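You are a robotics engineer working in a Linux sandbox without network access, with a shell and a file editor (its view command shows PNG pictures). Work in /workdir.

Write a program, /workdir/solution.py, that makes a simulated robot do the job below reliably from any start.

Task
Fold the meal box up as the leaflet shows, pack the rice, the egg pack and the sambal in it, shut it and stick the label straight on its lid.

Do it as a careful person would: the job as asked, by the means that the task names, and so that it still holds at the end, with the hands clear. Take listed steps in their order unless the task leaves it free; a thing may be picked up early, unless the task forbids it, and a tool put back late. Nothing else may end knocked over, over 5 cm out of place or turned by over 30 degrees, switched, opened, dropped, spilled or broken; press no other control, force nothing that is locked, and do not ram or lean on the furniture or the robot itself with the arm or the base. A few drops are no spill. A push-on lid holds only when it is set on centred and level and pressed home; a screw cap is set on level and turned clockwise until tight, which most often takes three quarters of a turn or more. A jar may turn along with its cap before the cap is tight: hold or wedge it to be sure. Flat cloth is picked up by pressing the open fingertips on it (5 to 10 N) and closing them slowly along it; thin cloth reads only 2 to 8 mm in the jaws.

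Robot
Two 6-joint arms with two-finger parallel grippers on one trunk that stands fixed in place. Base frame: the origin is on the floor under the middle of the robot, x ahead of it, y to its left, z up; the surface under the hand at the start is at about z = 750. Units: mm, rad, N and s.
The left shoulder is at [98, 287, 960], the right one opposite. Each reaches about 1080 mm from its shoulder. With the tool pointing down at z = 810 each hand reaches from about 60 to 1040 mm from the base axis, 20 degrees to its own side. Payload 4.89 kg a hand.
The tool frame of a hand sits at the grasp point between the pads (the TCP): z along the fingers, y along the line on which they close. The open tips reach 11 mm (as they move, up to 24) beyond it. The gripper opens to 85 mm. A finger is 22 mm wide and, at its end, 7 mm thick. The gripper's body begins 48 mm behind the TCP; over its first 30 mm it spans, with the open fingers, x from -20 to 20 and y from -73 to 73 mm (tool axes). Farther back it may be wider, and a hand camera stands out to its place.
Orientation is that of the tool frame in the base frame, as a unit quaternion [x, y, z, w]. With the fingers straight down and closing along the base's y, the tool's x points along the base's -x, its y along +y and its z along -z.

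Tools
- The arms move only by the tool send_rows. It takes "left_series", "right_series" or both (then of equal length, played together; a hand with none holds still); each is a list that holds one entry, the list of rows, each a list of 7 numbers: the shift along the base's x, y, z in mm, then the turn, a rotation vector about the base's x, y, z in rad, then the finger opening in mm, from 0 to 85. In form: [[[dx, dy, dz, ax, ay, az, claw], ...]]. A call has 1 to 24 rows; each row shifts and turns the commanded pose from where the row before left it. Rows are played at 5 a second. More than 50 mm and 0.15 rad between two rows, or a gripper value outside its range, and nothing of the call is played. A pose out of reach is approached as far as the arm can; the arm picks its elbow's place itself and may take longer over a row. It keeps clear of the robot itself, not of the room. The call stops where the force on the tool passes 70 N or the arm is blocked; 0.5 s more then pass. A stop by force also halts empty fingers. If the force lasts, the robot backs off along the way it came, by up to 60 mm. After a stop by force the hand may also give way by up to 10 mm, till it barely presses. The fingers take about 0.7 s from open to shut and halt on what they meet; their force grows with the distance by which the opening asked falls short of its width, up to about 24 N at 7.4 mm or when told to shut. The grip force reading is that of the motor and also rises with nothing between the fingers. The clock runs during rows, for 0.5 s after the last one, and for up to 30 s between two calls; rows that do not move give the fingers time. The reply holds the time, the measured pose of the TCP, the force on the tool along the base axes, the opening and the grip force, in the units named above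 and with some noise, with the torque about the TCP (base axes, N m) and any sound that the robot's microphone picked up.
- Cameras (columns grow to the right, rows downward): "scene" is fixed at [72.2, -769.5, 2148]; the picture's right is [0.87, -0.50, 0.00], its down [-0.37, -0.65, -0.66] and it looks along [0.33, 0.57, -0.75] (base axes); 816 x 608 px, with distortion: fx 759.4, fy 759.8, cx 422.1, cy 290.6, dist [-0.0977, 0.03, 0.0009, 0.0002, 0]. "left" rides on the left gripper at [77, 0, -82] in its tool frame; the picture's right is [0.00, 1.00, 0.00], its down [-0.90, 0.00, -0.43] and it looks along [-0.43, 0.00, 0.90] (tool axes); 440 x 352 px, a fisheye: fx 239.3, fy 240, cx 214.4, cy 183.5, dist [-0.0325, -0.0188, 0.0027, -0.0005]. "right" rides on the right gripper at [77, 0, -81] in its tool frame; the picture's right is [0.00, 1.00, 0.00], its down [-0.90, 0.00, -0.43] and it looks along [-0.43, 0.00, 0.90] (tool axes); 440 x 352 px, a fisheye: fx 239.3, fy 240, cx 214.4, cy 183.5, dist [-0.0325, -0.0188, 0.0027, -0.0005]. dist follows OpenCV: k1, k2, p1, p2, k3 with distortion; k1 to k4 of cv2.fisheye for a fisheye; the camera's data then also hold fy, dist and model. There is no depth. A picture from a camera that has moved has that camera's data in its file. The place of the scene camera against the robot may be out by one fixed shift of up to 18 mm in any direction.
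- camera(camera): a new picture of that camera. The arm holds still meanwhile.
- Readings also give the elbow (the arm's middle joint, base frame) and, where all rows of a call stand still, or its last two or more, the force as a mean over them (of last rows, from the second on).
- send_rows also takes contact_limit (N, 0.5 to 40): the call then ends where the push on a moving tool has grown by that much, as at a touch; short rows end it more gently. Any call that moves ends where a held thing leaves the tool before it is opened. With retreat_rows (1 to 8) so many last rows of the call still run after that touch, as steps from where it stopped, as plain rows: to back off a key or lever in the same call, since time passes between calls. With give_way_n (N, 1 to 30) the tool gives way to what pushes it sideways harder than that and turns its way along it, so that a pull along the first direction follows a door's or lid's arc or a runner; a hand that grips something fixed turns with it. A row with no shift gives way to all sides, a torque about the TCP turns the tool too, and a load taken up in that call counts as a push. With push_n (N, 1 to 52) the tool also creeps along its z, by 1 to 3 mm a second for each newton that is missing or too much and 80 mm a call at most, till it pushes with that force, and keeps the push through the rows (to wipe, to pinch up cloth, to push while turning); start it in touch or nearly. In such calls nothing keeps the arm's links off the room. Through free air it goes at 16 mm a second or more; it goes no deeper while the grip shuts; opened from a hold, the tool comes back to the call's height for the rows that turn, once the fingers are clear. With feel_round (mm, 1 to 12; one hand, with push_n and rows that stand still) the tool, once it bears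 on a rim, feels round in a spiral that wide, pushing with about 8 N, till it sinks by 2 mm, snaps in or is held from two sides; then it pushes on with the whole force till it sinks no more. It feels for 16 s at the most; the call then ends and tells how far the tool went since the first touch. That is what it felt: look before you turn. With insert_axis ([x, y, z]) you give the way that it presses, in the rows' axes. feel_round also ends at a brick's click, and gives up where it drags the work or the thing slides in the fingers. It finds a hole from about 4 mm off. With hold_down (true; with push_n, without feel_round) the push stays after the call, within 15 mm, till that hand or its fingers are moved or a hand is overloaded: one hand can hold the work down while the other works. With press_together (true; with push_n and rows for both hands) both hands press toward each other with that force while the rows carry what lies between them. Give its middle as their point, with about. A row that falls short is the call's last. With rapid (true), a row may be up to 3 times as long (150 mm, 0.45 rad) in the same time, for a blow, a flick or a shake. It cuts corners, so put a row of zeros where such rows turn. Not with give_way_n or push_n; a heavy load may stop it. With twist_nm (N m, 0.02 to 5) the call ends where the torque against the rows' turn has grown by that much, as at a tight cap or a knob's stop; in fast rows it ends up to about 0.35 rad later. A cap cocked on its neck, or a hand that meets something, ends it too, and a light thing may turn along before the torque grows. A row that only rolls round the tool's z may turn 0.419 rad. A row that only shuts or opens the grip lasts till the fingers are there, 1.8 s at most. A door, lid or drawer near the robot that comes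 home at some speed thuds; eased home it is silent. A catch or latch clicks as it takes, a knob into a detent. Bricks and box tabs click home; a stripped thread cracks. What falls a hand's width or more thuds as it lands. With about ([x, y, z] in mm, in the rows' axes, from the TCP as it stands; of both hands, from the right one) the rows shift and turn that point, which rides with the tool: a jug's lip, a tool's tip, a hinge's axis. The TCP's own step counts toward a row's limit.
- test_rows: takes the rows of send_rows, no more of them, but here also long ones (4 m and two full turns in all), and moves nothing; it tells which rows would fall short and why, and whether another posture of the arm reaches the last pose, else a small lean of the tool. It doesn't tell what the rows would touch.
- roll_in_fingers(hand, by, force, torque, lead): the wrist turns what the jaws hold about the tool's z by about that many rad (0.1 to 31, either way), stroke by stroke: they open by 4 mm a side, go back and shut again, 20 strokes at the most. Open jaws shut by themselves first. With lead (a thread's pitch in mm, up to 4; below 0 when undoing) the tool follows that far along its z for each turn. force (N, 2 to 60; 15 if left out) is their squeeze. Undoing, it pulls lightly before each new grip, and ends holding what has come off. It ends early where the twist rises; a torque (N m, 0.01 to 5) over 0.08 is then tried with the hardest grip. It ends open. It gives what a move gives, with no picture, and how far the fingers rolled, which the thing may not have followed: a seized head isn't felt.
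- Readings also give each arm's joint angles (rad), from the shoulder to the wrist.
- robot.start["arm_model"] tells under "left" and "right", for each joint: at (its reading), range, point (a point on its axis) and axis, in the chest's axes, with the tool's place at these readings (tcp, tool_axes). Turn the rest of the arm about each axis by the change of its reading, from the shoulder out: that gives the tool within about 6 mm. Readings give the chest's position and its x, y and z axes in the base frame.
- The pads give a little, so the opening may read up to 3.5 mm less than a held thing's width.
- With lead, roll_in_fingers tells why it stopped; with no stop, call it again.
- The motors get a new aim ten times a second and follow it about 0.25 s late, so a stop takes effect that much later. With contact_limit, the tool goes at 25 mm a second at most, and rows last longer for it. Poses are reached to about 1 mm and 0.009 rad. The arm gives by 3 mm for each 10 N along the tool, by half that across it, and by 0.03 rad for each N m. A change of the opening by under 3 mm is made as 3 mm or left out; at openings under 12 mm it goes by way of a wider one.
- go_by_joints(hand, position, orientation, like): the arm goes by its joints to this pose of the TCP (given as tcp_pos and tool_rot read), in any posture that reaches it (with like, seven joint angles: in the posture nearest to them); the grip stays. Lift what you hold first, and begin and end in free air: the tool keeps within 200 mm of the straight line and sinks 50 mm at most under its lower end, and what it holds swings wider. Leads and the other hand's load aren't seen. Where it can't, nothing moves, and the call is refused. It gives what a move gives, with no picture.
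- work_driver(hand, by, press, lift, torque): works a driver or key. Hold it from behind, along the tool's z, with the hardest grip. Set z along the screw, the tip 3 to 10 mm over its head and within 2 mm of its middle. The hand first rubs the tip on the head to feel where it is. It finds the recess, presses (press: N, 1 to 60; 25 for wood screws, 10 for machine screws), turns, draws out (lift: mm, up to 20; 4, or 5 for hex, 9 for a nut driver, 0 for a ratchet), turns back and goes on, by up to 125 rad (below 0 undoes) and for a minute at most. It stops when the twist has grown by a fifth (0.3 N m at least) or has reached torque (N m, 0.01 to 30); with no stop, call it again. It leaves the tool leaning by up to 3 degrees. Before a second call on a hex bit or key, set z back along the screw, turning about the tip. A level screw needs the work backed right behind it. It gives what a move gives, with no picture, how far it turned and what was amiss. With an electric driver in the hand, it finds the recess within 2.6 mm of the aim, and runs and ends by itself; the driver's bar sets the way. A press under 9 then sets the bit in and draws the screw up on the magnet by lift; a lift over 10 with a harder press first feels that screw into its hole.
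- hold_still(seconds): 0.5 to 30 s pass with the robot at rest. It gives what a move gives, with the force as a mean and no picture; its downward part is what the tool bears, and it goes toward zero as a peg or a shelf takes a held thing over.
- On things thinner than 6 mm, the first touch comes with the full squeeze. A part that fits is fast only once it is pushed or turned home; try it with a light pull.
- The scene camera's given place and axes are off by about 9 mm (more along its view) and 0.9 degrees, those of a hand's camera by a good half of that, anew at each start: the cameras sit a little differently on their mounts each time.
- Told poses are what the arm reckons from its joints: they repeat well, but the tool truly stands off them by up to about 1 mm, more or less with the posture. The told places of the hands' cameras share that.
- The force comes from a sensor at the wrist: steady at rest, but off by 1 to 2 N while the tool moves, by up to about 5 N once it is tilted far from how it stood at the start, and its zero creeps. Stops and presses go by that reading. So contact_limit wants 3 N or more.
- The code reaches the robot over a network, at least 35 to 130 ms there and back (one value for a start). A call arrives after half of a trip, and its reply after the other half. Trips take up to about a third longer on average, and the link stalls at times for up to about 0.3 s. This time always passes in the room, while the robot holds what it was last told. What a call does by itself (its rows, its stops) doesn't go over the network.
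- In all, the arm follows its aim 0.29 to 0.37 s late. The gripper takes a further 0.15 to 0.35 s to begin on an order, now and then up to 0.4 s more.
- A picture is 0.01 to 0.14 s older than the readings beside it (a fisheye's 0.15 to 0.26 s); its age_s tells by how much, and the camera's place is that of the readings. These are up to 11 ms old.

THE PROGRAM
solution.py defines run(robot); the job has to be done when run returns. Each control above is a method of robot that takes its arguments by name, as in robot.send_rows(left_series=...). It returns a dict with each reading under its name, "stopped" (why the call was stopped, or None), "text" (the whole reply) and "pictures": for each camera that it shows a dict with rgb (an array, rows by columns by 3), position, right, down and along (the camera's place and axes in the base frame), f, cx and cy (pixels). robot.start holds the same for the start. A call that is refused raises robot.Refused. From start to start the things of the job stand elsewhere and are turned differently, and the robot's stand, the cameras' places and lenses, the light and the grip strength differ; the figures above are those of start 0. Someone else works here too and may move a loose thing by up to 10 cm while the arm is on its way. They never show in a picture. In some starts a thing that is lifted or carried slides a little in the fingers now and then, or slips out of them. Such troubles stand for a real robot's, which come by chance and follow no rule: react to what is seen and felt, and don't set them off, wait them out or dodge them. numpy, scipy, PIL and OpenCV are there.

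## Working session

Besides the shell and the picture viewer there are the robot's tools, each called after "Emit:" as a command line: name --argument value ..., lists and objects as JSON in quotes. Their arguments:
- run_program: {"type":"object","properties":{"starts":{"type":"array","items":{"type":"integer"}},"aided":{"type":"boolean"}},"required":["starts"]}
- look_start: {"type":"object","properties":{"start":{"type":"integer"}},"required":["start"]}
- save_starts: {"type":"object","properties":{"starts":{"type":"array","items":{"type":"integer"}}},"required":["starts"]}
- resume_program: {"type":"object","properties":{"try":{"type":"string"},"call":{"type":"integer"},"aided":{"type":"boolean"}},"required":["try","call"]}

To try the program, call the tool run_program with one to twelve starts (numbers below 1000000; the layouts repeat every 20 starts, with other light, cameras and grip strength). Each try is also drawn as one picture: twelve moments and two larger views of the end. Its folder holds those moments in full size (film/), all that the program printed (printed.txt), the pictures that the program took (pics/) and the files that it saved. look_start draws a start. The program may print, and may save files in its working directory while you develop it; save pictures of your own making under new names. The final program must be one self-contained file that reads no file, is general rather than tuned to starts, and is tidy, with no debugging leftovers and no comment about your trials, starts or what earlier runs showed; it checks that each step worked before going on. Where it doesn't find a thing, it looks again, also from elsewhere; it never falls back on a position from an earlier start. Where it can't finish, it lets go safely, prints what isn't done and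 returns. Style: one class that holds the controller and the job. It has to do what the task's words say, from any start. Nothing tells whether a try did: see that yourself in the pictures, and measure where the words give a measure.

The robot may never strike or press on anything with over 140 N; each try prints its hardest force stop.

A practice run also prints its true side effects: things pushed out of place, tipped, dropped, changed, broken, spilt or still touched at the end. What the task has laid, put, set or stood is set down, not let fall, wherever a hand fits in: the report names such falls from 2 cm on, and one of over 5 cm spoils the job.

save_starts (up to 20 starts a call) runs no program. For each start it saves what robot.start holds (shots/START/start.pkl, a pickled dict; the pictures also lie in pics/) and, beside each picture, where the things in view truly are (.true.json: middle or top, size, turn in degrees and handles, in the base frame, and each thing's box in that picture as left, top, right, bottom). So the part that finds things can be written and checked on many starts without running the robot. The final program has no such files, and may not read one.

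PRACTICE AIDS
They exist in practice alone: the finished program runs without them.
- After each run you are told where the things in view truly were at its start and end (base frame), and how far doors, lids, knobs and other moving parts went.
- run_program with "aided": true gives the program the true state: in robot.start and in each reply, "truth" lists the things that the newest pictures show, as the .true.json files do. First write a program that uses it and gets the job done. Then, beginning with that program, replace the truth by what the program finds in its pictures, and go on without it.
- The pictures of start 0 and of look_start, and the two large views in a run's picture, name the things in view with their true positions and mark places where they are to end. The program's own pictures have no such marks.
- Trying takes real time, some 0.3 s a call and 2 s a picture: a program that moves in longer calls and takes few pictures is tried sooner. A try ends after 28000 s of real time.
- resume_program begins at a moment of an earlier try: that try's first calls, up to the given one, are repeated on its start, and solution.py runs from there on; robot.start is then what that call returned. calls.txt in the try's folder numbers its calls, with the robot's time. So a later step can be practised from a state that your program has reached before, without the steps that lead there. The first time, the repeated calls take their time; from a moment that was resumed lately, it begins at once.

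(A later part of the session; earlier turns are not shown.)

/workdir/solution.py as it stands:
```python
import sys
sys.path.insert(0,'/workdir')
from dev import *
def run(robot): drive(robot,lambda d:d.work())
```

```bash
cd /workdir && sed -n 860,1315p job.py
```

```text
        def ear(end, angle, short=0.0):
            if end > 0:
                r = rot('z', 4 * side) @ tool(0, left=side * np.interp(angle, [0, 110], [47, 55]))
            else:
                r = tool(0, left=side * np.interp(angle, [0, 70], [28, 34]), near=np.interp(angle, [0, 90, 150], [19, 8, -6]))
            along = np.array([-end * sin(angle), side * cos(angle), 0])
            out = np.array([end * cos(angle), side * sin(angle), 0])
            radius, height = np.interp(angle, [0, 90], [44, 37]), np.interp(angle, [60, 130], [14, 19])
            on_wall = np.array([0, side * 95, height]) + radius * along + (CARD / 2 + finger_reach(-out, r) + short) * out
            return self.at([end * HALF_U, 0, 0] + rot('y', 4 * end) @ on_wall, r)

        def clear(point, left, near=0.0):
            return self.at(np.multiply(point, [1, side, 1]), tool(0, left=left * side, near=near))

        self.make_room(HAND[side] + ' ears')
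        self.hold_flat_side(-side)
        for name, end, hover, low in ((' back ear', 1, ([108, 185, 110], 25), ([106, 172, 32], 36)),
                                      (' front ear', -1, ([-112, 142, 90], 26, 16), ([-106, 140, 45], 28, 19))):
            if self.shape[HAND[side] + name] >= 50:
                continue
            self.approach(lambda: {side: [clear(*hover)]})
            self.move({side: [clear(*low), ear(end, 0, 27 + 5 * end)]})
            self.note('at ear')
            self.shape[HAND[side] + name] = 86
            self.move({side: [ear(end, a) for a in (0, 15, 30, 45, 60, 75, 90, 105, 120, 134, 146, 154)]}, step=14)
            self.wait(3)
            self.note('ear held')
            last = ear(end, 70)
            self.move({side: [ear(end, a) for a in (130, 110, 90)]
                       + [last, self.shifted(last, [-5 * end, 18 * side, 25]), clear([-25, 150, 100], 26, 5)]}, step=30)
        self.shape.update(front=78, back=78)
        self.release(-side)

    def stand_walls(self):
        """Pushes the front and back walls upright, so that the ears lie low enough for a side wall to roll over them."""
        front, back = partial(self.before_front, LEFT), partial(self.behind_lid, LEFT)
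        self.hold_flat_side(RIGHT)
        first = front(70, -8)
        self.move({LEFT: [self.shifted(first, [-15, 170, 70]), self.shifted(first, [-5, 0, 50]), first]})
        self.move({LEFT: [front(a) for a in (78, 85, 91)]}, rest=4)
        self.note('front stood')
        last, first = front(72), back(70, lead=-10)
        self.move({LEFT: [front(82), last, self.shifted(last, [0, 0, 50]), self.shifted(last, [0, 250, 90]), self.shifted(first, [0, 90, 10]), first]})
        self.move({LEFT: [back(a) for a in (76, 82, 87, 92)]}, rest=4)
        self.note('back stood')
        self.move({LEFT: [back(a) for a in (87, 81, 74)] + [self.shifted(back(74), [0, 90, 0])]})
        self.shape.update(front=86, back=86)
        self.release(RIGHT)

    def roll_side(self, side):
        """Folds a side flap's end over, raises it over the ears and presses its tabs into the base."""
        def fingertip(s, z, lean, opening, finger):
            r = tool(0, left=lean * side, near=np.interp(lean, [10, 35], [4, 0]))
            return self.at(np.array([0, side * s, z]) + 3.3 * r[:, 2], r, opening, across=finger * side * (opening / 2 + 3.5))

        def pusher(slope, lead=0.0):
            s, z = np.add(chain([WALL, 6.9], [0, slope / 5]), beside(slope, 69.3, 69.3 * sin(slope) - 22, 22))
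            return self.at([0, side * (HALF_V + s - lead), max(z, 5)], tool(0, left=22 * side))

        def roller(slope, lean, opening):
            return fingertip(175 + 51 * cos(slope) + 7 * sin(slope), 7 + 51 * sin(slope) - 7 * cos(slope), lean, opening, -1)

        def lifter(angle, radius, off, lean, opening=50):
            return fingertip(HALF_V + radius * cos(angle) + off * sin(angle), CARD / 2 + radius * sin(angle) - off * cos(angle), lean, opening, 1)

        def astride(z, opening):
            return self.at([0, side * (99.7 - max(opening, 9.5) / 2), z], tool(0, near=15), opening)

        outer, top, inner = (f'{HAND[side]} {part}' for part in ('outer', 'top', 'inner'))
        self.make_room(HAND[side] + ' side')
        start, r = np.array([0, side * 261.5, 3]), tool(45 * side, left=-8 * side, near=5)
        self.approach(lambda: {-side: [self.at([-25, -150 * side, 150], r), self.at([-15, -40 * side, 120], r)],
                               side: [self.at(start + [0, 0, 127], tool())]})
        self.move({-side: [self.at([-3, -28 * side, 6], r)]})
        self.hold(-side, 28)
        if self.shape.get(outer, 0) < 25:
            if self.shape.get(inner, 0) < 8:
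                self.move({side: [self.at(start, tool())]}, rest=1)
                self.catch_edge(side, [0, -side, 0], 15)
                self.move({side: [self.by(side, [0, -side * 77 * (1 - cos(a)), 75 * sin(a)]) for a in (2, *range(5, 58, 4))]})
                self.note('side lift')
                self.withdraw(side, [0, 42 * side, -10])
                self.look(side)
                self.shape[inner] = 20
                self.check({inner: 8})
            self.move({side: [pusher(20, -12)]})
            self.move({side: [pusher(a) for a in (20, 28, 38, 50)]
                       + [roller(*p) for p in ((62, 22, 24), (72, 22, 24), (85, 25, 24), (100, 29, 30), (115, 35, 38), (130, 40, 46))]
                       + [lifter(0, 86, -3.5, 40), lifter(0, 82, -1.9, 40), lifter(0, 78.5, -1.9, 40)]}, step=14)
            self.note('rolled over')
            way = [lifter(*p) for p in ((3, 78, -1, 40), (7, 77.5, 0.5, 42), (12, 76.5, 2.5, 45), (20, 74, 4.6, 48), (32, 71, 4.6, 50))]
        else:
            way = [lifter(30, 115, 4.6, 50, 80), lifter(32, 70, 4.6, 50, 80)]
        self.shape.update({outer: 50, top: 25, inner: 78})
        self.clicks = 0
        way += [lifter(angle, radius, 4.6, lean) for angle, radius, lean in ((45, 68, 48), (60, 65, 42), (74, 62, 32), (86, 58, 18), (88, 52, 8))]
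        self.move({side: way + [astride(45, 48)]}, step=14)
        self.note('raised')
        self.let_go(-side)
        self.move({-side: [self.by(-side, [-10, -20 * side, 90]), self.by(-side, [-30, -150 * side, 140])]})
        way = [astride(*p) for p in ((39, 42), (33, 36), (29, 31), (26, 26), (23, 21), (21, 16), (19, 12), (17, 8), (14, 8), (11, 8))]
        for _ in range(3):
            if self.clicks < 2:
                self.press_tabs(side, way)
                way = way[-3:-8:-1] + way[-6:]
        if not self.clicks:
            raise RuntimeError('the tabs do not click home')
        self.shape.update({f'{HAND[side]} {part}': 90 for part in LOCKED}, front=88.5, back=90)
        self.withdraw(side, [0, 0, 22], 50)
        self.move({side: [self.by(side, [-10, 0, 80])]})

    def press_tabs(self, side, way):
        """Squeezes a rolled side wall together and presses it down, a little harder if its two tabs have not clicked."""
        self.move({side: way}, rest=2)
        self.note('down')
        self.lean_on(side, [0, 0, -1], 56)
        if self.clicks < 2:
            self.lean_on(side, [0, 0, -1], 64)
        self.wait(1)
        self.note('pressed')

    # ---------------------------------------------------------------- packing
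    def in_box(self, pose, margin=0.0):
        return pose is not None and gap(np.zeros((1, 2)), pose[None], (self.box, (HALF_U, HALF_V)))[0] < margin

    def look_into_box(self, name):
        self.move({LEFT: [self.at([-25, 0, 230], tool(), 85)]})
        self.locate()
        return self.in_box(recognise(self.views[:1], name, self.box[:3] + [0, 0, CARD], 130))

    def pack(self, name):
        width, near, u, side = FOOD[name]

        def holding(foot, axes, opening, back=0.0):
            r = axes @ tool(near=near)
            return foot + axes @ [0, 0, 7] - r[:, 2] * (tip_length(width) + back), r, opening

        def grasp(pose, height=0.0, opening=width + 18):
            turn = pose[3] if side else self.board[0][3]
            return holding(pose[:3] + [0, 0, height + TABLE - self.box[2]], rot('z', (turn + 100) % 180 - 100), opening)

        def inside(opening, shift=(0, 0, 0), back=0.0):
            foot = self.origin + self.axes @ np.add([u, v, CARD + 1 + width / 2 * sin(tilt)], shift)
            return holding(foot, self.axes @ rot('x', tilt * side), opening, back)

        if name in self.taken and self.look_into_box(name):
            return
        if name in self.laid and not self.attempt(name, partial(self.hunt, LEFT, name, BOARD)):
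            print(f'The {name} was set down in the box and shows nowhere else.')
            return
        if not self.taken:
            self.make_room('packing')
        food = self.hunt(LEFT, name, BOARD)
        self.move({LEFT: [grasp(food, 190, 85)]})
        for height in (70, 30):
            food[2] = self.box[2] + BOARD * (gap(np.zeros((1, 2)), food[None], self.board)[0] < 0)
            self.move({LEFT: [grasp(food, height)]}, rest=1)
            before, food = food, recognise(self.look(LEFT), name, food[:3], 150)
            self.note(f'F{name}')
            if food is None or np.linalg.norm((food - before)[:2]) > height / 3:
                raise RuntimeError(f'the {name} has been moved')
        if self.move({LEFT: [grasp(food, 20), grasp(food)]}, rest=1, contact_limit=4):
            raise RuntimeError(f'a finger meets something beside the {name}')
        self.note('at ' + name)
        self.move({LEFT: [grasp(food, opening=0)]}, rest=1)
        self.note('gripped')
        self.taken.add(name)
        tilt = 22 * abs(side)
        v = side * (31 + width / 2 * cos(tilt)) if side else -6
        try:
            self.check_grip(name)
            self.move({LEFT: [self.by(LEFT, [0, 0, 110]), inside(0, [-25 - u, 230 - v, 110])]})
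            self.locate()
            self.move({LEFT: [inside(0, [-25 - u, 90 - v, 110]), inside(0, [-10, -12 * side, 100])]})
            self.check_grip(name)
            for attempt, shift in enumerate(((0, 0), (-4 if side else -1.5, 4), (0, -8))):
                if attempt:
                    self.move({LEFT: [self.by(LEFT, [0, 0, 10])]})
                u, v = u + shift[0], v + shift[1]
                above = inside(0, [-3 * abs(side), -10 * side, 15 if side else 27])
                self.move({LEFT: [above, (*inside(0), 4)]}, rest=1, contact_limit=6)
                self.note('placed')
                if self.pose(LEFT)[0][2] < inside(0)[0][2] + 8:
                    break
            if self.tip(LEFT)[2] > 50:
                raise RuntimeError(f'the {name} does not go into the box')
        except self.troubles:
            self.put_back(grasp(food, opening=0), width)
            raise
        self.laid.add(name)
        self.withdraw(LEFT, [0, 0, 0], width + 6)
        self.move({LEFT: [(*inside(width + 6, back=30), 10), inside(width + 6, [-20, 0, 95], 30), self.at([-40, 0, 190], tool(), 85)]})
        self.note('packed')
        if not self.look_into_box(name):
            raise RuntimeError(f'the {name} does not show in the box')

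    def check_grip(self, name):
        if abs(self.opening(LEFT) + 1 - FOOD[name][0]) > 5:
            raise RuntimeError(f'the {name} is not held well')

    def put_back(self, grasp, width):
        """Sets down what the left hand may still hold where it was taken from."""
        if self.opening(LEFT) > 15:
            if np.linalg.norm(self.pose(LEFT)[0] - grasp[0]) > 20:
                self.move({LEFT: [self.by(LEFT, [0, 0, max(120 - self.tip(LEFT)[2], 0)]), self.shifted(grasp, [0, 0, 110])]})
                self.move({LEFT: [grasp]}, contact_limit=5)
            self.move({LEFT: [self.by(LEFT, [0, 0, 0], min(max(self.opening(LEFT), width) + 15, 85))]}, rest=1)

    # ---------------------------------------------------------------- shutting
    def take_tuck(self, side):
        r = tool(-90 * side, near=-2)
        self.approach(lambda: {side: [self.at([50, 190 * side, 290], r, 85), self.at([68, 0, 290], r, 85)]})
        self.move({side: [self.at([65, 0, 232], r, 85)]})
        self.move({side: [self.by(side, [0, 0, 0], 0)]}, rest=1)
        self.hold(side, 8)
        self.check_tuck(side)

    def check_tuck(self, side):
        if self.opening(side) < 1.2:
            raise RuntimeError('the tuck flap is not between the fingers')

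    def hold_right_wall(self):
        r = tool(90, left=-18)
        self.approach(lambda: {RIGHT: [self.at([0, -150, 130], r, 40)]})
        self.move({RIGHT: [self.at([0, -103, 82], r, 40)]})
        self.hold(RIGHT, 20)

    def fold_wing(self, side):
        r = rot('z', 4 * side) @ tool(0, left=side * 60)

        def wing(angle, short=0.0):
            along = np.array([-sin(angle), side * cos(angle), 0])
            out = np.array([cos(angle), side * sin(angle), 0])
            radius = np.interp(angle, [0, 90], [48, 42])
            return self.at([63, side * 86.9, 135] + radius * along + (CARD / 2 + finger_reach(-out, r) + short) * out, r)

        self.take_tuck(-side)
        first = wing(0, 15)
        self.move({side: [self.shifted(first, [-60, 110 * side, 50]), self.shifted(first, [0, 60 * side, 20]), first]})
        self.shape[HAND[side] + ' wing'] = 86
        self.move({side: [wing(a) for a in (0, 15, 30, 45, 60, 75, 90, 105, 120, 134, 144, 150)]}, step=14)
        self.note('wing')
        self.wait(3)
        self.move({side: [wing(a) for a in (130, 110, 90, 70)] + [self.shifted(wing(70), [-20, 70 * side, 20])]}, step=30)
        self.leave_tuck(-side)

    def fold_tuck(self):
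        """Turns the pinched tuck flap about its crease."""
        def turned(angle, back=0.0, opening=0):
            turn = self.axes @ rot('y', -angle) @ self.axes.T
            return crease + self.axes @ [angle / 8, 0, 0] + turn @ (p - crease - back * r[:, 2]), turn @ r, opening

        self.hold_right_wall()
        self.take_tuck(LEFT)
        p, r = self.pose(LEFT)
        crease = self.origin + self.axes @ [self.tip(LEFT)[0], 0, 190]
        self.shape['tuck'] = 46
        self.move({LEFT: [turned(a) for a in range(8, 81, 8)]})
        self.note('tuck')
        self.wait(3)
        self.check_tuck(LEFT)
        self.move({LEFT: [turned(a) for a in (72, 64, 56, 48)]})
        self.move({LEFT: [turned(48, 0, 40)]}, rest=1)
        self.move({LEFT: [turned(48, 55, 40), self.at([0, 190, 280], tool(-90), 85)]})
        self.let_go(RIGHT)

    def shut_lid(self):
        """Pulls the tuck flap down, brings the lid over with the flap bent in, and presses it home."""
        def contacts(lid, tuck, along_lid, along_tuck):
            """Where the fingertips touch the outsides of the lid and of the tuck flap, in the side view."""
            crease = np.array([HALF_U - 117.5 * sin(lid), 74.3 + 117.5 * cos(lid)])
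            a = lid + tuck
            return (crease + along_lid * np.array([sin(lid), -cos(lid)]) + 4.6 * np.array([cos(lid), sin(lid)]),
                    crease + along_tuck * np.array([-sin(a), cos(a)]) + 4.6 * np.array([cos(a), sin(a)]))

        def jaws(point, near, opening, finger):
            r = tool(-90, near=near)
            return self.at(np.array([point[0], 15, point[1]]) + 3.3 * r[:, 2], r, opening, across=finger * (opening / 2 + 3.3))

        def astride(lid, tuck):
            back, front = contacts(lid, tuck, 30 + (lid > 4) * lid / 7, 45 - (lid > 4) * lid / 20)
            d = back - front
            return jaws(back, np.degrees(np.arctan2(d[1], d[0])), np.hypot(*d) - 6.6, 1)

        self.hold_right_wall()
        over = self.shifted(jaws(contacts(0, 44, 0, 50)[1], 0, 50, -1), [0, 0, 25])
        self.approach(lambda: {LEFT: [self.at([30, 190, 280], tool(-90), 50), self.shifted(over, [0, 0, 20])]})
        self.shape.update(lid=55, tuck=65)
        for way in ([over] + [jaws(contacts(lid, tuck, 0, 49)[1], 0, 50, -1) for lid, tuck in ((0, 46), (4, 58), (7, 70), (7, 82))],
                    [jaws(contacts(lid, tuck, 0, 47)[1], -5, 48, -1) for lid, tuck in ((6, 93), (4, 104))] + [astride(4, 116)],
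                    [astride(lid, 116) for lid in range(10, 65, 6)],
                    [jaws(contacts(lid, 0, along, 0)[0], near, 42, 1) for lid, along, near in ((67, 30, 20), (71, 24, 12), (77, 24, 5), (84, 25, 0), (90, 26, 0))]):
            self.move({LEFT: way}, step=14)
            self.note('lid')
        for force in (10, 22):
            self.push(LEFT, [0, 0, -1], force, rows=10)
            self.note('lid pressed')
            if self.tip(LEFT)[2] < LID_TOP - 1:
                self.shape.update({'lid': 91, 'tuck': 90, 'left wing': 90, 'right wing': 90})
                break
        self.withdraw(LEFT, [0, 0, 60])
        self.let_go(RIGHT)

    # ---------------------------------------------------------------- labelling
    def see_label(self, views, label):
        band = recognise(views, 'label', placed([BAND, 0, 0], label), 160)
        if band is None:
            raise RuntimeError('the label has been moved')
        return self.label_pose(band)

    def peel_label(self):
        """Scoops up the label's free third, which bends about a line 15 mm before its middle, and peels from the right corner."""
        def over(point, r, opening=85):
            return placed(point, label) + [0, 0, TABLE - self.box[2]], rot('z', label[3]) @ r, opening

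        def pinch(shift=(0, 0, 0), opening=0, roll=0.0):
            r = rot('x', -roll) @ tool(90, near=28)
            corner = np.add([-15.3, 40 - 75 * cos(roll), 75 * sin(roll)], shift)
            return over(corner - r[:, 2] * (PINCH - opening / 7 + tip_length(0)), r, opening)

        label, views = self.label_pose(self.hunt(RIGHT, 'label', FEEDER)), []
        for point, r in (([10, 0, 110], tool()), ([0, -20, 70], tool(70, near=10))):
            self.move({RIGHT: [over(point, r)]}, rest=1)
            views = self.look(RIGHT) + views
            label = self.see_label(views, label)
        self.note('Flabel')
        self.move({RIGHT: [pinch((-20, 0, 35), 36)]}, rest=1)
        if np.linalg.norm(self.see_label(self.look(RIGHT), label) - label) > 9:
            raise RuntimeError('the label has been moved')
        self.move({RIGHT: [pinch((-20, 0, -16), 36), (*pinch((-2.5, 0, -16), 36), 7), (*pinch(opening=36), 5)]}, rest=1)
        self.note('scooped')
        self.move({RIGHT: [pinch(opening=16)]})
        self.move({RIGHT: [pinch()]}, rest=2)
        self.note('pinched')
        self.taken.add('label')
        for most in (6, 10):
            self.move({RIGHT: [pinch(roll=a) for a in np.linspace(0, most, 9)]}, rest=1)
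            self.note('twisted')
            if not self.move({RIGHT: [pinch((4, 0, 25))]}, step=3, contact_limit=7):
                self.move({RIGHT: [pinch((20, 0, 105))]}, step=20)
                self.note('peeled')
                return
        self.move({RIGHT: [pinch(), pinch(opening=20)]}, rest=2)
        raise RuntimeError('the label does not come off the feeder')

    def band_on_lid(self, name, height):
        """How far the label's red band is, in the left picture, from its place on the lid (ahead, left, turn); None if it does not show."""
        place = placed([BAND, LABEL_V, height], self.box)
        band = recognise(self.views[:1], name, place, 75, self.box[3] + np.arange(66, 115, 6))
        return None if band is None else np.append(((band[:3] - place) @ self.axes)[:2], band[3] - self.box[3] - 90)

    def label_shows(self):
        """Tells whether the label lies on the lid, and prints how well."""
        self.move({LEFT: [self.by(LEFT, [0, 0, 40]), self.at([20, LABEL_V, 190], tool(), 85)]}, rest=1)
        self.locate()
        off = self.band_on_lid('label', LID_TOP)
        self.note(f'labelled {off}')
        if off is not None:
            print(f'The label lies {np.hypot(*off[:2]):.0f} mm and {abs(off[2]):.1f} degrees from its place.')
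        return off is not None

    def stick_label(self):
        """Sets the label's far edge on the lid, lays it down from there and presses it on."""
        def pinch(slope, opening=0, shift=(0, 0, 0)):
            r, turn = tool(90, near=90 - LAY), rot('z', 2.5 - error[2])
            corner = np.add([46 - 61.3 * cos(slope), -35, 61.3 * sin(slope)], shift) - PINCH * r[:, 2]
            p, r, _ = self.at([BAND - 1 - error[0], LABEL_V + 3 - error[1], LID_TOP] + turn @ (corner - [BAND, 0, 0]), turn @ r)
            return p, r, opening

        if 'label' in self.taken and self.label_shows():
            return
        self.peel_label()
        r, error = tool(-90, left=15), np.zeros(3)
        self.move({RIGHT: [pinch(LAY, shift=(0, -60, 60))]})
        self.approach(lambda: {RIGHT: [pinch(LAY, shift=(0, 0, 25))], LEFT: [self.at([50, 20, 190], r, 85)]})
        hanging = self.band_on_lid('hanging label', LID_TOP + 18)
        self.note(f'over lid {hanging}')
        if hanging is not None:
            error = np.clip((hanging - HANGING) * [1, 0.5, 1], [-10, -5, -6], [10, 5, 6])
        self.move({RIGHT: [pinch(LAY, shift=(0, 0, 25))]}, rest=1)
        self.note(f"corrected {error} {self.look(LEFT) and self.band_on_lid('hanging label', LID_TOP + 18)}")
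        self.move({RIGHT: [pinch(a) for a in (LAY, 30, 25, 20, 15, 10, 5, 1)]}, step=4, rest=1)
        self.note('laid')
        self.move({LEFT: [self.at([15, LABEL_V, LID_TOP + 30], r, 24), self.at([15, LABEL_V, LID_TOP + 3], r, 24)]})
        self.push(LEFT, [0, 0, -1], 8, hold_down=True)
        self.move({RIGHT: [pinch(1, 8)]}, rest=2)
        self.move({RIGHT: [pinch(1, 8, (-25, 0, 10))]}, step=3)
        self.note('out')
        self.move({RIGHT: [self.by(RIGHT, [-12, 0, 25]), self.overlook(RIGHT)]})
        self.withdraw(LEFT, [0, 0, 15])
        for u in (30, 0, -30):
            for opening in (0, 60):
                self.move({LEFT: [self.by(LEFT, [0, 0, 8])] + [self.at([u, LABEL_V, LID_TOP + z], tool(), opening) for z in (12, 2)]})
                self.push(LEFT, [0, 0, -1], 8, rows=6)
        if not self.label_shows():
            raise RuntimeError('the label does not show on the lid')

    # ---------------------------------------------------------------- the job
    def check(self, least):
        """Fails unless each of these creases has been bent at least that far, and the last pictures show it so."""
        angles = {panel: min(self.gauge(panel), self.shape.get(panel, 0)) for panel in least}
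        short = {panel: angle for panel, angle in angles.items() if angle < least[panel]}
        self.shape.update(short)
        if short:
            raise RuntimeError(', '.join(f'the {panel} stands at {angle:.0f} degrees' for panel, angle in short.items()))

    def attempt(self, name, *actions):
        try:
            for action in actions:
                action()
        except self.troubles as trouble:
            print(f'Trouble ({name}): {trouble}')
            self.note('aborted ' + str(trouble))
            return False
        return True

    def ensure(self, name, step, least):
        """Does a step till it has worked, four times at the most; tells whether it has."""
        for _ in range(4):
            finished = self.attempt(name, step)
            if not finished:
                self.stand_clear()
            if self.attempt(name, self.stand_off, partial(self.check, least)) and (finished or least):
                self.note('done ' + name)
                return True
        return False

    def steps(self):
        """Name, action, and the least angles of the creases afterwards."""
        yield 'find the things', self.survey, {}
        yield 'lift the back wall', self.lift_back, {'back': 18}
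        yield 'fold the back wall', self.fold_back, {'back': 72}
        yield 'lift the front wall', self.lift_front, {'front': 8}
        yield 'fold the front wall', self.fold_front, {'front': 70}
        for side in (RIGHT, LEFT):
            yield f'fold the {HAND[side]} ears', partial(self.fold_ears, side), {f'{HAND[side]} {end} ear': 50 for end in ('back', 'front')}
        yield 'stand the walls upright', self.stand_walls, {'front': 79, 'back': 80}
        for side in HAND:
            yield f'lock the {HAND[side]} wall', partial(self.roll_side, side), {HAND[side] + ' outer': 80}
        for name in FOOD:
            yield f'pack the {name}', partial(self.pack, name), {}
        for side in HAND:
            yield f'fold the {HAND[side]} wing', partial(self.fold_wing, side), {HAND[side] + ' wing': 55}
        yield 'fold the tuck flap', self.fold_tuck, {}
        yield 'shut the lid', self.shut_lid, {'lid': 84}
        yield 'stick the label on', self.stick_label, {}

    def work(self):
        steps = list(self.steps())
        while steps and self.ensure(*steps[0]):
            steps.pop(0)
        print('Not done: ' + '; '.join(step[0] for step in steps) + '.' if steps else 'The box is packed, shut and labelled.')


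def run(robot):
    Job(robot).work()
```

```bash
cd /workdir && cat dev.py; cat build.py; cat tq.py; ls
```

```text
import numpy as np, time, re, pickle, builtins
import job
from job import *
from lib import SH
np.set_printoptions(precision=1,suppress=True,linewidth=200)
NM={'back':'B','front':'F','lid':'lid','tuck':'tuck'}
for s_,k in(('left','L'),('right','R')):
    for a,b in(('front ear','fe'),('back ear','be'),('outer','out'),('top','top'),('inner','in'),('wing','wing')): NM[f'{s_} {a}']=k+b
class Tape:
    """records calls; on a resume, serves the first n calls from an earlier try's tape"""
    def __init__(s,robot,tr=None,n=0):
        s.r=robot; s.Refused=robot.Refused; s.n=n; s._n=0; s.truth={}; s.known={}
        s.tape=pickle.load(open(f'/workdir/runs/{tr}/tape.pkl','rb'))[:n+1] if tr else [('start',{},robot.start)]
        s.start=s.tape[0][2]; s.eat(s.start)
    def eat(s,r):
        s.truth={t['name']:t for t in r.get('truth',[])}; s.known.update(s.truth)
    @property
    def live(s): return s._n>=s.n
    def __getattr__(s,name):
        def call(**kw):
            s._n+=1
            if s._n<=s.n:
                nm,k,r=s.tape[s._n]
                if nm!=name: raise SystemError(f'tape mismatch at {s._n}: {nm} vs {name}')
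            else:
                try: r=getattr(s.r,name)(**kw)
                except s.Refused as e: r=dict(refused=str(e))
                s.tape.append((name,kw,r))
            if 'refused' in r: raise s.Refused(r['refused'])
            s.eat(r); return r
        return call
    def save(s): pickle.dump(s.tape,open('tape.pkl','wb'))
class Dev(Job):
    def __init__(s,robot):
        super().__init__(robot); s.t0=time.time(); s.last={}; s.tag='start'; s.shots=[]; s.seen={}; s.pend=''
        plain=getattr(job,'_rec',job.recognise); job._rec=plain
        def rec(views,name,*a,**k):
            p=plain(views,name,*a,**k); t=s.robot.known.get(name.replace('hanging ',''))
            if p is None: s.pend+=f' <{name[:4]} None>'
            elif t:
                q=s.label_pose(p) if 'label' in name else p; y=t['yaw']+90*('label' in name)
                s.pend+=f" <{name[:4]} err{q[:2]-t['centre'][:2]} {0 if name=='sambal' else (q[3]-y+90)%180-90:.1f}>"
            return p
        job.recognise=rec
    def log(s,t):
        if getattr(s.robot,'live',1):
            with open('log.txt','a') as f: f.write(re.sub(r' +',' ',t).replace('[ ','[').replace(' ]',']')+'\n')
    def look(s,*sides):
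        v=super().look(*sides)
        s.shots.append(dict(tag=s.tag,n=s.robot._n,sides=sides or tuple(HAND),shape=dict(s.shape),box=s.box.copy(),mounts={k:m.copy() for k,m in s.mounts.items()},
            tints={k:list(m) for k,m in s.tints.items()},state={k:x for k,x in s.state.items() if k not in('pictures','truth','arm_model')},known=dict(s.robot.known)))
        return v
    def err(s):
        b=s.robot.known.get('meal box')
        if not b: return None
        return np.r_[(s.axes.T@(np.array(b['centre'])-s.origin))[:2],(b['yaw']+90-s.box[3]+180)%360-180]
    def locate(s,*a):
        t=time.process_time(); r=super().locate(*a); e=s.err()
        s.pend+=('None' if r is None else f'/{r:.0f}')+('' if e is None or np.abs(e*[1,1,2]).max()<2 else f'e{e}')+(f'({time.process_time()-t:.0f}s)' if time.process_time()-t>2 else '')
        return r
    def gauge(s,panel):
        a=super().gauge(panel); t={SH[n]:t['now'] for n,t in s.robot.known.items() if n in SH}.get(NM[panel],np.nan)
        s.pend+=f' G{NM[panel]}={a:.0f}/{t:.0f}'; return a
    def send(s,rows,**o):
        st=super().send(rows,**o)
        x=[l.split(';')[0] for l in s.state['text'].split('\n') if not l.startswith(('left','right','chest','clock','stopped: None','stops so')) and l.strip() and 'as much as was asked' not in l and 'left the tool' not in l]
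        if x: s.log(f'     >> #{s.robot._n} '+str(x))
        return st
    def note(s,tag):
        if re.match(r'L-?\d',tag): s.pend+=' '+tag; return
        if tag[0]=='G': return
        s.tag=tag[:30]; o=f'{tag} #{s.robot._n} t={s.state["clock"]:.0f}{s.pend}'; s.pend=''; T=s.robot.truth
        for h in HAND:
            cur=np.r_[s.tip(h),s.read(h,'force')]
            if np.abs(cur-s.last.get(h,cur+9)).max()<2.5 or tag.startswith('done'): continue
            s.last[h]=cur; o+=f' |{HAND[h][0]} {s.tip(h)} F{np.round(s.axes.T@s.read(h,"force")).astype(int)} w{s.read(h,"gripper_width"):.0f}'
        now={SH[n]:t['now'] for n,t in T.items() if n in SH}
        a=' '.join(f'{k}={v:.0f}' for k,v in now.items() if abs(v-s.last.get(k,0))>1.4)
        s.last.update({k:v for k,v in now.items() if abs(v-s.last.get(k,0))>1.4})
        b=T.get('meal box')
        if b:
            cur=np.r_[s.err(),b['tilt']]
            if np.abs((cur-s.last.get('box',0))*[1,1,2,1]).max()>1.5: s.last['box']=cur; a+=f" box{cur}"
        for n in ('rice','egg pack','sambal','label'):
            t=T.get(n)
            if t:
                c=np.array(t['centre']); inb=np.linalg.norm((c-s.origin)[:2])<110
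                cur=np.r_[s.axes.T@(c-s.origin) if inb else c,t['yaw']-s.box[3]*inb,t['tilt']]
                if np.abs(cur-s.last.setdefault(n,cur)).max()>(0.9 if n=='label' or not inb else 4): s.last[n]=cur; a+=f" {n[:4]}{cur}"
        if tag.startswith(('slid','done find')): a+=f' at{s.box}'
        s.log(o+' | '+a)

def drive(robot,body,cls=None,tr=None,n=0):
    import traceback
    t=Tape(robot,tr,n); d=(cls or Dev)(t)
    try: body(d)
    except Exception: d.log(traceback.format_exc()); print('EXC at',d.tag,traceback.format_exc()[-200:])
    finally:
        d.note('end'); t.save(); pickle.dump(d.shots,open('shots.pkl','wb')); print('last:',d.tag,'real',round(time.time()-d.t0))
import re,ast,sys
s=open('/workdir/job.py').read()
s=s.replace("    def note(self, text):\n        pass\n\n","")
s=re.sub(r"^ *self\.note\(.*\)\n","",s,flags=re.M)
ast.parse(s); assert 'note' not in s
open(sys.argv[1] if len(sys.argv)>1 else '/workdir/solution.py','w').write(s)
print(len(s.split('\n')),'lines; long:',[i+1 for i,l in enumerate(s.split('\n')) if len(l)>130])
import pickle,numpy as np,sys
np.set_printoptions(precision=1,suppress=True,linewidth=200)
def tape(r): return pickle.load(open(f'/workdir/runs/{r}/tape.pkl','rb'))
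def dump(r,a,b,hand='right',t=None):
    t=t or tape(r)
    for i in range(a,b+1):
        nm,k,x=t[i]
        if nm=='camera': continue
        o={q:v for q,v in k.items() if 'series' not in q}; rows=k.get(hand+'_series',[[]])[0]
        print(i,nm,o,len(rows),np.sum(rows,0)[:3] if rows else '', 't',x['clock'],np.array(x[hand+'_tcp_pos']),'F',np.array(x[hand+'_force']),'w',x[hand+'_gripper_width'],[l[:110] for l in x['text'].split('\n') if not l.startswith(('left','right','chest','clock','stopped: None','stops so')) and l.strip()])
__pycache__
build.py
c1.py
c2.py
c3.py
c4.py
c5.py
c6.py
c7.py
c8.py
c9.py
dev.py
dev_055.py
ds.py
fake.py
job.py
job_022.py
job_029.py
job_040.py
job_044.py
job_046.py
job_052.py
job_054.py
job_055.py
job_056.py
job_063.py
lab.py
lib.py
model.py
pics
plan.py
runs
see.py
see_055.py
shots
sol_steps.py
solution.py
start0
steps.py
t1.py
t10.py
t2.py
t3.py
t4.py
t5.py
t6.py
t7.py
t8.py
t9.py
tools.py
tp.py
tq.py
v
```

```bash
cd /workdir && cat ds.py; grep -n "" runs/063_start35/log.txt | cut -c1-260 | sed -n 1,90p
```

```text
import pickle,numpy as np,cv2,glob
from tools import grid
np.set_printoptions(precision=1,suppress=True,linewidth=200)
def shots(r): return pickle.load(open(f'/workdir/runs/{r}/shots.pkl','rb'))
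def show(ims,n=4,k=1.0,out='v/a.png'):
    o=[]
    for t,a in ims:
        a=cv2.resize(np.ascontiguousarray(a[::-1,::-1,::-1]),None,fx=k,fy=k,interpolation=cv2.INTER_AREA if k<1 else cv2.INTER_CUBIC)
        cv2.putText(a,t,(4,14),0,0.45,(0,255,255),1); o.append(a)
    cv2.imwrite(out,grid(o,n))
1:calibrated [0.98, 0.98, 0.97, 0.99, 0.98, 0.97, 0.98, 0.95] #24 t=34 |l [1.1 247.7 230.1] F[0 0 0] w85 |r [-17.3 -233.9 230.6] F[0 0 -1] w85 | 
2:surveyed #30 t=44 <rice err[3.5 -0.9] -2.5> <egg err[0.8 -1.5] -0.5> <labe err[-0. -1.5] 1.3> |l [-6.2 304.8 318.9] F[-1 -1 0] w85 |r [-89.7 -310.1 319.] F[0 0 0] w85 | 
3:done find the things #33 t=48 L0.97/1 | at[546.8 9.4 750.6 7.8]
4:held #38 t=55 L0.97/1 |l [242.5 124.5 110.8] F[-1 0 0] w0 |r [-21.9 -0.1 7.2] F[-4 -1 30] w31 | 
5:landed #43 t=61 L0.82/1 |l [242.4 124.5 -0.1] F[-2 -1 4] w0 | 
6:edge #53 t=75 |l [236.9 122.9 0.1] F[9 3 2] w0 | 
7:back lift #54 t=80 |l [171.3 122.3 133.3] F[5 2 4] w0 | Lwing=11 B=40 lid=15
8:edge again #56 t=85 |l [238.1 122.2 2.9] F[9 1 1] w0 | Lwing=0 B=10 lid=0
9:back lift 2 #57 t=90 |l [74.5 120.9 151.] F[1 0 0] w0 | Lwing=7 B=82 lid=10
10:done lift the back wall #63 t=97 L1.00/1 GB=32/32 | Lwing=1
11:held #68 t=104 L0.98/0 |l [-9.1 240.7 230.5] F[0 -1 -1] w85 |r [1.1 -227.7 0.8] F[-3 1 27] w84 | B=32
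12:back held #74 t=119 L0.70/1 |l [-3.4 -14.2 37.7] F[0 5 12] w0 | B=152 lid=7 Rbe=-40 Lbe=-40
13:done fold the back wall #81 t=128 L1.00/1 GB=88/152 | Lbe=-16 Rbe=-16
14:tuck held #86 t=137 GB=88/152 L0.97/1 |l [-9.6 240.5 229.2] F[0 0 0] w85 |r [79.2 0.2 214.9] F[0 -1 1] w3 | lid=3 B=83
15:slid #92 t=144 L1.00/1 |r [-10.7 -239.2 230.3] F[0 -1 0] w85 | at[531.6 39.7 750.6 0.2]
16:held #97 t=150 L0.96/1 |l [-21.4 0.4 7.8] F[-6 0 31] w31 |r [-147.1 -120.7 110.2] F[0 -1 0] w0 | 
17:landed #102 t=156 L0.98/2 |r [-146.8 -22. -0.2] F[1 -1 3] w0 | 
18:edge #112 t=171 |l [-18.9 0.2 7.7] F[-3 1 32] w31 |r [-136.7 -22.2 -0.3] F[-13 -1 6] w0 | box[1.6 -0.1 -0.6 0.]
19:front lift #114 t=177 |l [-18.1 -0.3 6.9] F[-1 -1 29] w32 |r [-106.3 -22.2 54.4] F[0 0 0] w0 | F=14 box[4.6 -0.2 0.4 0.]
20:done lift the front wall #121 t=184 L1.00/5 GF=12/14 | box[-0. -0.4 0.2 0.]
21:held #126 t=190 L1.00/1 |l [0.7 228.7 0.8] F[-3 0 28] w84 |r [-16.3 -239.9 229.8] F[0 -1 0] w85 | 
22:front held #131 t=201 L0.75/1 |r [-17.6 49.7 21.8] F[0 -1 0] w0 | box[10. 1.7 2.3 0.]
23:aborted the front stands at 30 degrees #138 t=212 L1.00/12 GF=30/14 |l [-11.8 238.9 229.8] F[0 0 0] w85 |r [-29.7 -240.6 229.5] F[0 -1 0] w85 | box[-0.7 -0.1 0.2 0.]
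24:held #143 t=218 L0.97/0 |l [0.7 228.6 1.] F[-4 1 27] w84 | 
25:front held #148 t=230 L0.87/1 |r [-17.5 49.9 21.4] F[0 -1 0] w0 | box[10.6 2.3 2.2 0.]
26:aborted the front stands at 30 degrees #155 t=239 L1.00/11 GF=30/14 |l [-10.3 238.7 229.8] F[-1 0 0] w85 |r [-30.9 -241.3 229.6] F[0 -1 0] w85 | box[0.4 0.5 -0.1 0.]
27:held #160 t=245 L1.00/1 |l [0.7 227.8 1.3] F[-3 1 26] w83 | 
28:front held #165 t=257 L0.80/1 |r [-18.2 49.2 21.5] F[-1 -1 0] w0 | B=81 box[10.3 1.3 2. 0.]
29:aborted the front stands at 28 degrees #172 t=266 L1.00/12 GF=28/14 |l [-12.5 238.6 230.4] F[-1 0 -1] w84 |r [-30.4 -241.2 229.9] F[0 -1 0] w85 | box[-0.5 -0.1 0. 0.]
30:held #177 t=272 L1.00/0 |l [0.8 227.8 0.7] F[-3 0 28] w84 | 
31:front held #182 t=284 L0.87/1 |r [-19. 49.7 20.7] F[0 -1 0] w0 | box[10.5 1.4 2.1 0.]
32:aborted the front stands at 30 degrees #189 t=292 L1.00/11 GF=30/14 |l [-11.2 239.4 230.] F[-1 -1 -1] w84 |r [-30.2 -241.2 229.5] F[0 -1 0] w85 | box[-0.9 -0.1 -0.2 0.]
33:end #189 t=292 | 
```

```bash
cd /workdir && grep -n "" runs/063_start43/log.txt | cut -c1-280 | sed -n 1,90p
```

```text
1:calibrated [1.0, 0.99, 1.0, 0.96, 1.0, 0.99, 0.99, 0.97] #24 t=33 |l [-7.8 238.6 230.] F[-1 0 0] w85 |r [-9. -240.3 230.1] F[0 0 -1] w85 | 
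2:surveyed #34 t=47 <rice err[-0.4 0.3] -0.5> <egg err[-1.3 0.1] -0.6> <labe None> <labe None> <labe err[-7.2 7.9] -6.8> |l [-236.1 136.9 320.] F[0 0 0] w85 |r [220.4 -457.1 289.4] F[0 1 0] w85 | 
3:done find the things #37 t=51 L0.98/1 | at[642.6 76.2 750.2 -28.8]
4:blank turned #50 t=64 L0.97/1 L0.96/36 L0.87/1 |l [-9.4 240. 228.4] F[0 0 0] w85 |r [-10.6 -240.4 230.8] F[-1 0 -1] w85 | 
5:blank turned #63 t=78 L0.93/2 L0.83/36 L0.80/0 | 
6:held #68 t=84 L0.54/3e[-0.1 3.4 -0.] |l [-22.3 -0.8 7.2] F[-6 -3 31] w32 |r [240.8 -122.7 111.4] F[0 0 0] w0 | box[-0.1 3.4 -0. 0.]
7:landed #73 t=90 L0.86/1e[0.4 3.5 -0.] |r [242.6 -124.5 -0.6] F[2 0 4] w0 | 
8:edge #85 t=106 |r [236.1 -122.6 -0.6] F[10 -2 3] w0 | 
9:back lift #86 t=110 |r [168. -121.4 130.3] F[0 0 0] w0 | box[0.4 3.5 -1. 0.]
10:edge again #88 t=115 |r [240.3 -122.6 4.2] F[6 0 1] w0 | lid=4
11:back lift 2 #89 t=121 |r [78.2 -122.7 153.1] F[0 0 0] w0 | 
12:aborted the back stands at 2 degrees #95 t=129 L0.77/3 GB=2/0 |l [-12.9 237.1 230.4] F[-1 0 0] w85 |r [-8.5 -242.3 228.4] F[0 0 -1] w85 | box[0. 0.9 -0.5 0.]
13:held #100 t=135 L0.68/2 |l [-21.6 -0.6 7.3] F[-6 1 31] w32 |r [241. -127.8 108.9] F[0 0 0] w0 | box[-0.4 -1. -0.9 0.]
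14:landed #105 t=141 L0.51/9e[-0. 7.5 -0.6] |l [-21.2 7.9 7.3] F[-6 1 31] w32 |r [242.4 -123.6 -0.6] F[0 2 4] w0 | box[-0. 7.5 -0.6 0.]
15:edge #110 t=148 |r [241.4 -123.6 -0.5] F[10 -2 3] w0 | 
16:back lift #111 t=152 |r [173.2 -121.6 130.8] F[0 0 0] w0 | 
17:edge again #113 t=157 |r [235.3 -121.3 2.] F[4 0 1] w0 | 
18:back lift 2 #114 t=162 |r [72.9 -121.5 151.3] F[2 -1 2] w0 | Rwing=19 B=58 lid=44
19:done lift the back wall #120 t=170 L0.76/8 GB=25/15 | box[0.1 0.1 -0.3 0.]
20:held #125 t=175 L0.63/3e[-0.3 -2.7 -0.4] |l [0.8 227.9 0.2] F[-4 -2 28] w85 |r [-9.7 -250.4 229.7] F[0 0 -1] w85 | B=14 box[-0.3 -2.7 -0.4 0.]
21:back held #131 t=190 L0.72/4 |l [1.9 231.7 0.1] F[-4 -1 27] w85 |r [-3.5 13.8 37.8] F[-2 -7 14] w0 | B=151 lid=27 Lbe=-37 Rbe=-37 box[0.4 1.1 -0.5 0.]
22:done fold the back wall #138 t=199 L0.78/1 GB=100/151 | Rwing=6 Rbe=-14 Lbe=-14
23:tuck held #143 t=208 GB=100/151 L0.58/2 |l [-10.8 238.2 230.5] F[0 0 0] w84 |r [78.7 0.3 215.] F[0 0 0] w0 | lid=21 B=89 box[-0.7 -1.3 -0.6 0.]
24:slid #152 t=218 L0.75/46 L0.74/1 |l [-7.8 240.9 229.7] F[0 0 0] w84 |r [-10.5 -239.7 230.2] F[-1 0 0] w85 | box[0.6 0.5 -0.4 0.] at[589.3 66.6 750.2 -7.6]
25:tuck held #157 t=226 GB=100/89 L0.57/2 |r [79.5 0.8 215.4] F[0 0 0] w0 | box[-0.8 -1.2 -0.5 0.]
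26:slid #166 t=236 L0.74/46 L0.72/1 |r [-10.1 -238.6 229.3] F[-1 0 0] w85 | box[1. 1.1 -0.5 0.] at[588.9 66. 750.2 -7.5]
27:held #171 t=242 L0.62/3 |l [-21.4 0.5 7.2] F[-4 -1 31] w32 |r [-147.1 -119.7 110.4] F[0 0 -1] w0 | B=83
28:landed #176 t=248 L0.38/4e[3.7 -1.1 -0.9] |l [-18. -0.8 7.2] F[-4 -1 31] w32 |r [-146.3 -21.6 -1.1] F[0 0 0] w0 | box[3.7 -1.1 -0.9 0.]
29:edge #188 t=265 |r [-134.1 -21.2 -0.4] F[-13 0 4] w0 | 
30:front lift #189 t=269 |r [-108.7 -21.7 53.5] F[-10 -2 5] w0 | F=48 box[5.7 -0.8 -0.9 0.]
31:done lift the front wall #196 t=276 L0.52/6 GF=15/20 | box[0.3 0.6 -0. 0.]
32:held #201 t=281 L0.90/2 |l [1.2 227.7 -0.1] F[-3 -3 27] w84 |r [-12.9 -240.3 229.7] F[-1 0 -1] w85 | B=81 box[-0.1 -1.1 0. 0.]
33:front held #206 t=293 L1.00/1 |l [2.3 229.5 -0.4] F[-3 1 28] w85 |r [-17.1 50.7 28.1] F[-3 -2 14] w0 | F=148 Lfe=-27 lid=19 box[4.4 0.8 1. 0.]
34:done fold the front wall #213 t=302 L0.99/5 GF=85/84 | Rfe=-9 Lfe=-9 box[0.4 0.7 -0. 0.]
35:tuck held #218 t=310 GB=92/81 L0.84/3 |l [-11.2 236.9 229.5] F[0 0 0] w84 |r [78.7 -0.1 215.5] F[0 0 3] w0 | tuck=6 lid=73 F=84 B=68 box[18. -1.6 -0.1 37.]
36:slid #228 t=323 L0.97/38 L0.70/1 |l [-9.3 240.9 229.3] F[0 0 0] w84 |r [-10.4 -237.6 228.7] F[-1 0 -1] w85 | tuck=1 Rbe=-10 box[0.1 1.1 -0.6 0.] at[605.8 70.9 750.2 -7.4]
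37:tuck held #233 t=330 GB=95/66 L0.87/4e[-1.1 -2.3 -0.9] |l [-8.8 237.7 229.2] F[0 0 0] w84 |r [78.3 0.1 213.4] F[-1 0 0] w0 | lid=39 B=70 Lbe=-10 box[-1.1 -2.3 -0.9 0.]
38:slid #242 t=340 L0.97/38 L0.62/1 |l [-7.9 241.4 229.6] F[0 0 0] w84 |r [-11. -238.1 228.2] F[-1 0 -1] w85 | box[0.7 0.9 -0.7 0.] at[605.2 71.2 750.2 -7.3]
39:held #247 t=345 L0.74/3 |l [1.1 228. -0.2] F[-3 -2 27] w85 |r [-11.6 -240.9 228.7] F[-1 1 -1] w85 | box[0.3 -1.6 -0.6 0.]
40: >> #253 ['stopped in row 4 (right hand): the force on the tool passed its limit at 70 N (the readings are from after the stop)']
41:aborted stopped in row 4 (right hand): the force on the tool passed its limit at 70 N (the readings are from after the stop); the commanded pose is now the measured one #253 t=350 L0.88/2 L0.96/1 |l [1.3 230.1 2.] F[-1 0 5] w81 |r [106.7 -169.9 42.6] F[-3 -1 3] w5 | box[-0.2 0
42:aborted the right back ear stands at -25 degrees, the right front ear stands at -12 degrees #260 t=361 L0.64/1 GRbe=-25/-10 GRfe=-12/-9 |l [-10.9 239.8 230.] F[0 0 0] w85 |r [-8.9 -239.7 227.7] F[0 0 -1] w85 | 
43:tuck held #265 t=370 GB=95/70 L0.88/3 |r [79.4 -0.1 214.9] F[0 0 0] w0 | box[-0.9 -1.5 -0.8 0.]
44:slid #274 t=380 L0.97/38 L0.86/2 |l [-7.3 239.5 229.8] F[0 0 0] w85 |r [-10.2 -238.6 230.1] F[-1 1 -1] w85 | box[1. 0.8 -0.9 0.] at[604.9 71.4 750.2 -7.1]
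45:tuck held #279 t=387 GB=95/70 L0.88/3 |l [-9.1 236.8 229.7] F[0 0 0] w85 |r [79.9 1. 215.] F[0 1 0] w0 | box[-1. -1.6 -0.9 0.]
46:slid #288 t=397 L0.97/38 L0.57/2 |l [-8.5 240. 230.2] F[0 0 0] w85 |r [-8.5 -237.5 230.3] F[0 0 -1] w85 | box[0.3 1.3 -0.6 0.] at[605.5 70.7 750.2 -7.4]
47:held #293 t=402 L0.65/3e[0.5 -2.1 -0.7] |l [0.9 226.8 -0.3] F[-4 -4 27] w85 |r [-9. -241.7 230.3] F[0 0 -1] w85 | box[0.5 -2.1 -0.7 0.]
48: >> #299 ['stopped in row 4 (right hand): the force on the tool passed its limit at 70 N (the readings are from after the stop)']
49:aborted stopped in row 4 (right hand): the force on the tool passed its limit at 70 N (the readings are from after the stop); the commanded pose is now the measured one #299 t=407 L0.93/3 L0.96/1 |l [0.4 229.4 1.9] F[-2 -1 7] w81 |r [108.4 -167.4 43.4] F[-2 5 3] w9 | box[-0.3 
50:aborted the right back ear stands at -25 degrees, the right front ear stands at -12 degrees #306 t=420 L0.81/1 GRbe=-25/-10 GRfe=-12/-9 |l [-10.5 240.1 230.3] F[0 0 0] w85 |r [-8.7 -238.6 229.1] F[0 0 -1] w85 | 
51:tuck held #311 t=426 GB=95/70 L0.87/3 |r [80.1 0.4 215.8] F[-1 0 0] w0 | box[-1.1 -1.8 -0.9 0.]
52:slid #320 t=438 L0.97/38 L0.88/1 |r [-8.4 -239.4 229.8] F[-1 1 -1] w85 | box[-0.1 0.8 -0.5 0.] at[606. 71.2 750.2 -7.5]
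53:tuck held #325 t=444 GB=95/70 L0.86/3e[-1.1 -2. -0.9] |l [-9.1 237.5 230.1] F[0 0 0] w85 |r [81. -0.4 215.4] F[0 1 0] w0 | box[-1.1 -2. -0.9 0.]
54:slid #334 t=456 L0.97/38 L0.79/1 |l [-9.2 240.9 230.6] F[0 0 0] w85 |r [-9.8 -238.5 230.3] F[-1 1 -1] w85 | box[-0.1 0.8 -0.6 0.] at[606. 71.2 750.2 -7.4]
55:held #339 t=462 L0.65/3 |l [1.4 227.8 -0.3] F[-4 -4 28] w85 |r [-10.3 -241.8 230.8] F[0 1 -1] w85 | box[0.5 -1.9 -0.7 0.]
56: >> #345 ['stopped in row 4 (right hand): the force on the tool passed its limit at 70 N (the readings are from after the stop)']
57:aborted stopped in row 4 (right hand): the force on the tool passed its limit at 70 N (the readings are from after the stop); the commanded pose is now the measured one #345 t=466 L0.91/3 L1.00/1 |l [1.6 230.2 1.9] F[-1 -1 6] w81 |r [106.6 -169.8 42.8] F[-3 7 4] w4 | box[-0.1 
58:aborted the right back ear stands at -25 degrees, the right front ear stands at -12 degrees #352 t=478 L0.97/1 GRbe=-25/-10 GRfe=-12/-9 |l [-11.2 239.4 230.3] F[0 0 0] w85 |r [-8.4 -240.3 229.7] F[0 0 -1] w85 | 
59:tuck held #357 t=485 GB=95/70 L0.85/3e[-0.8 -2.3 -0.8] |r [79.2 -0.4 214.9] F[-1 1 0] w0 | box[-0.8 -2.3 -0.8 0.]
60:slid #366 t=496 L0.97/37 L0.78/2 |r [-9.7 -237.5 229.4] F[0 0 -1] w85 | box[-0.1 1. -0.5 0.] at[606. 71. 750.2 -7.5]
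61:tuck held #371 t=503 GB=95/70 L0.87/3 |r [79.7 0.1 214.3] F[0 1 0] w0 | box[-1.2 -1.7 -0.8 0.]
62:slid #380 t=514 L0.99/38 L0.64/2 |l [-8.6 240.5 229.8] F[0 0 0] w85 |r [-7.8 -238.2 229.2] F[0 0 -1] w85 | box[1.1 0.9 -0.7 0.] at[604.8 71.3 750.2 -7.3]
63:held #385 t=519 L0.69/3 |l [0.6 228. -0.1] F[-4 0 27] w85 |r [-9.5 -241.4 229.5] F[0 0 -1] w85 | box[-0.4 -1.9 -0.5 0.]
64: >> #391 ['stopped in row 4 (right hand): the force on the tool passed its limit at 82 N (the readings are from after the stop)']
65:aborted stopped in row 4 (right hand): the force on the tool passed its limit at 82 N (the readings are from after the stop); the commanded pose is now the measured one #391 t=524 L0.84/3 L0.87/1 |l [2. 230.5 1.7] F[-4 1 10] w82 |r [114.2 -160.7 42.1] F[-2 5 4] w0 | box[-0.2 0
66:aborted the right back ear stands at -25 degrees, the right front ear stands at -12 degrees #398 t=534 L0.93/1 GRbe=-25/-10 GRfe=-12/-9 |l [-11.9 239.7 229.4] F[0 0 0] w85 |r [-7.4 -240.5 230.8] F[0 0 -2] w85 | 
67:end #398 t=534 | 
```

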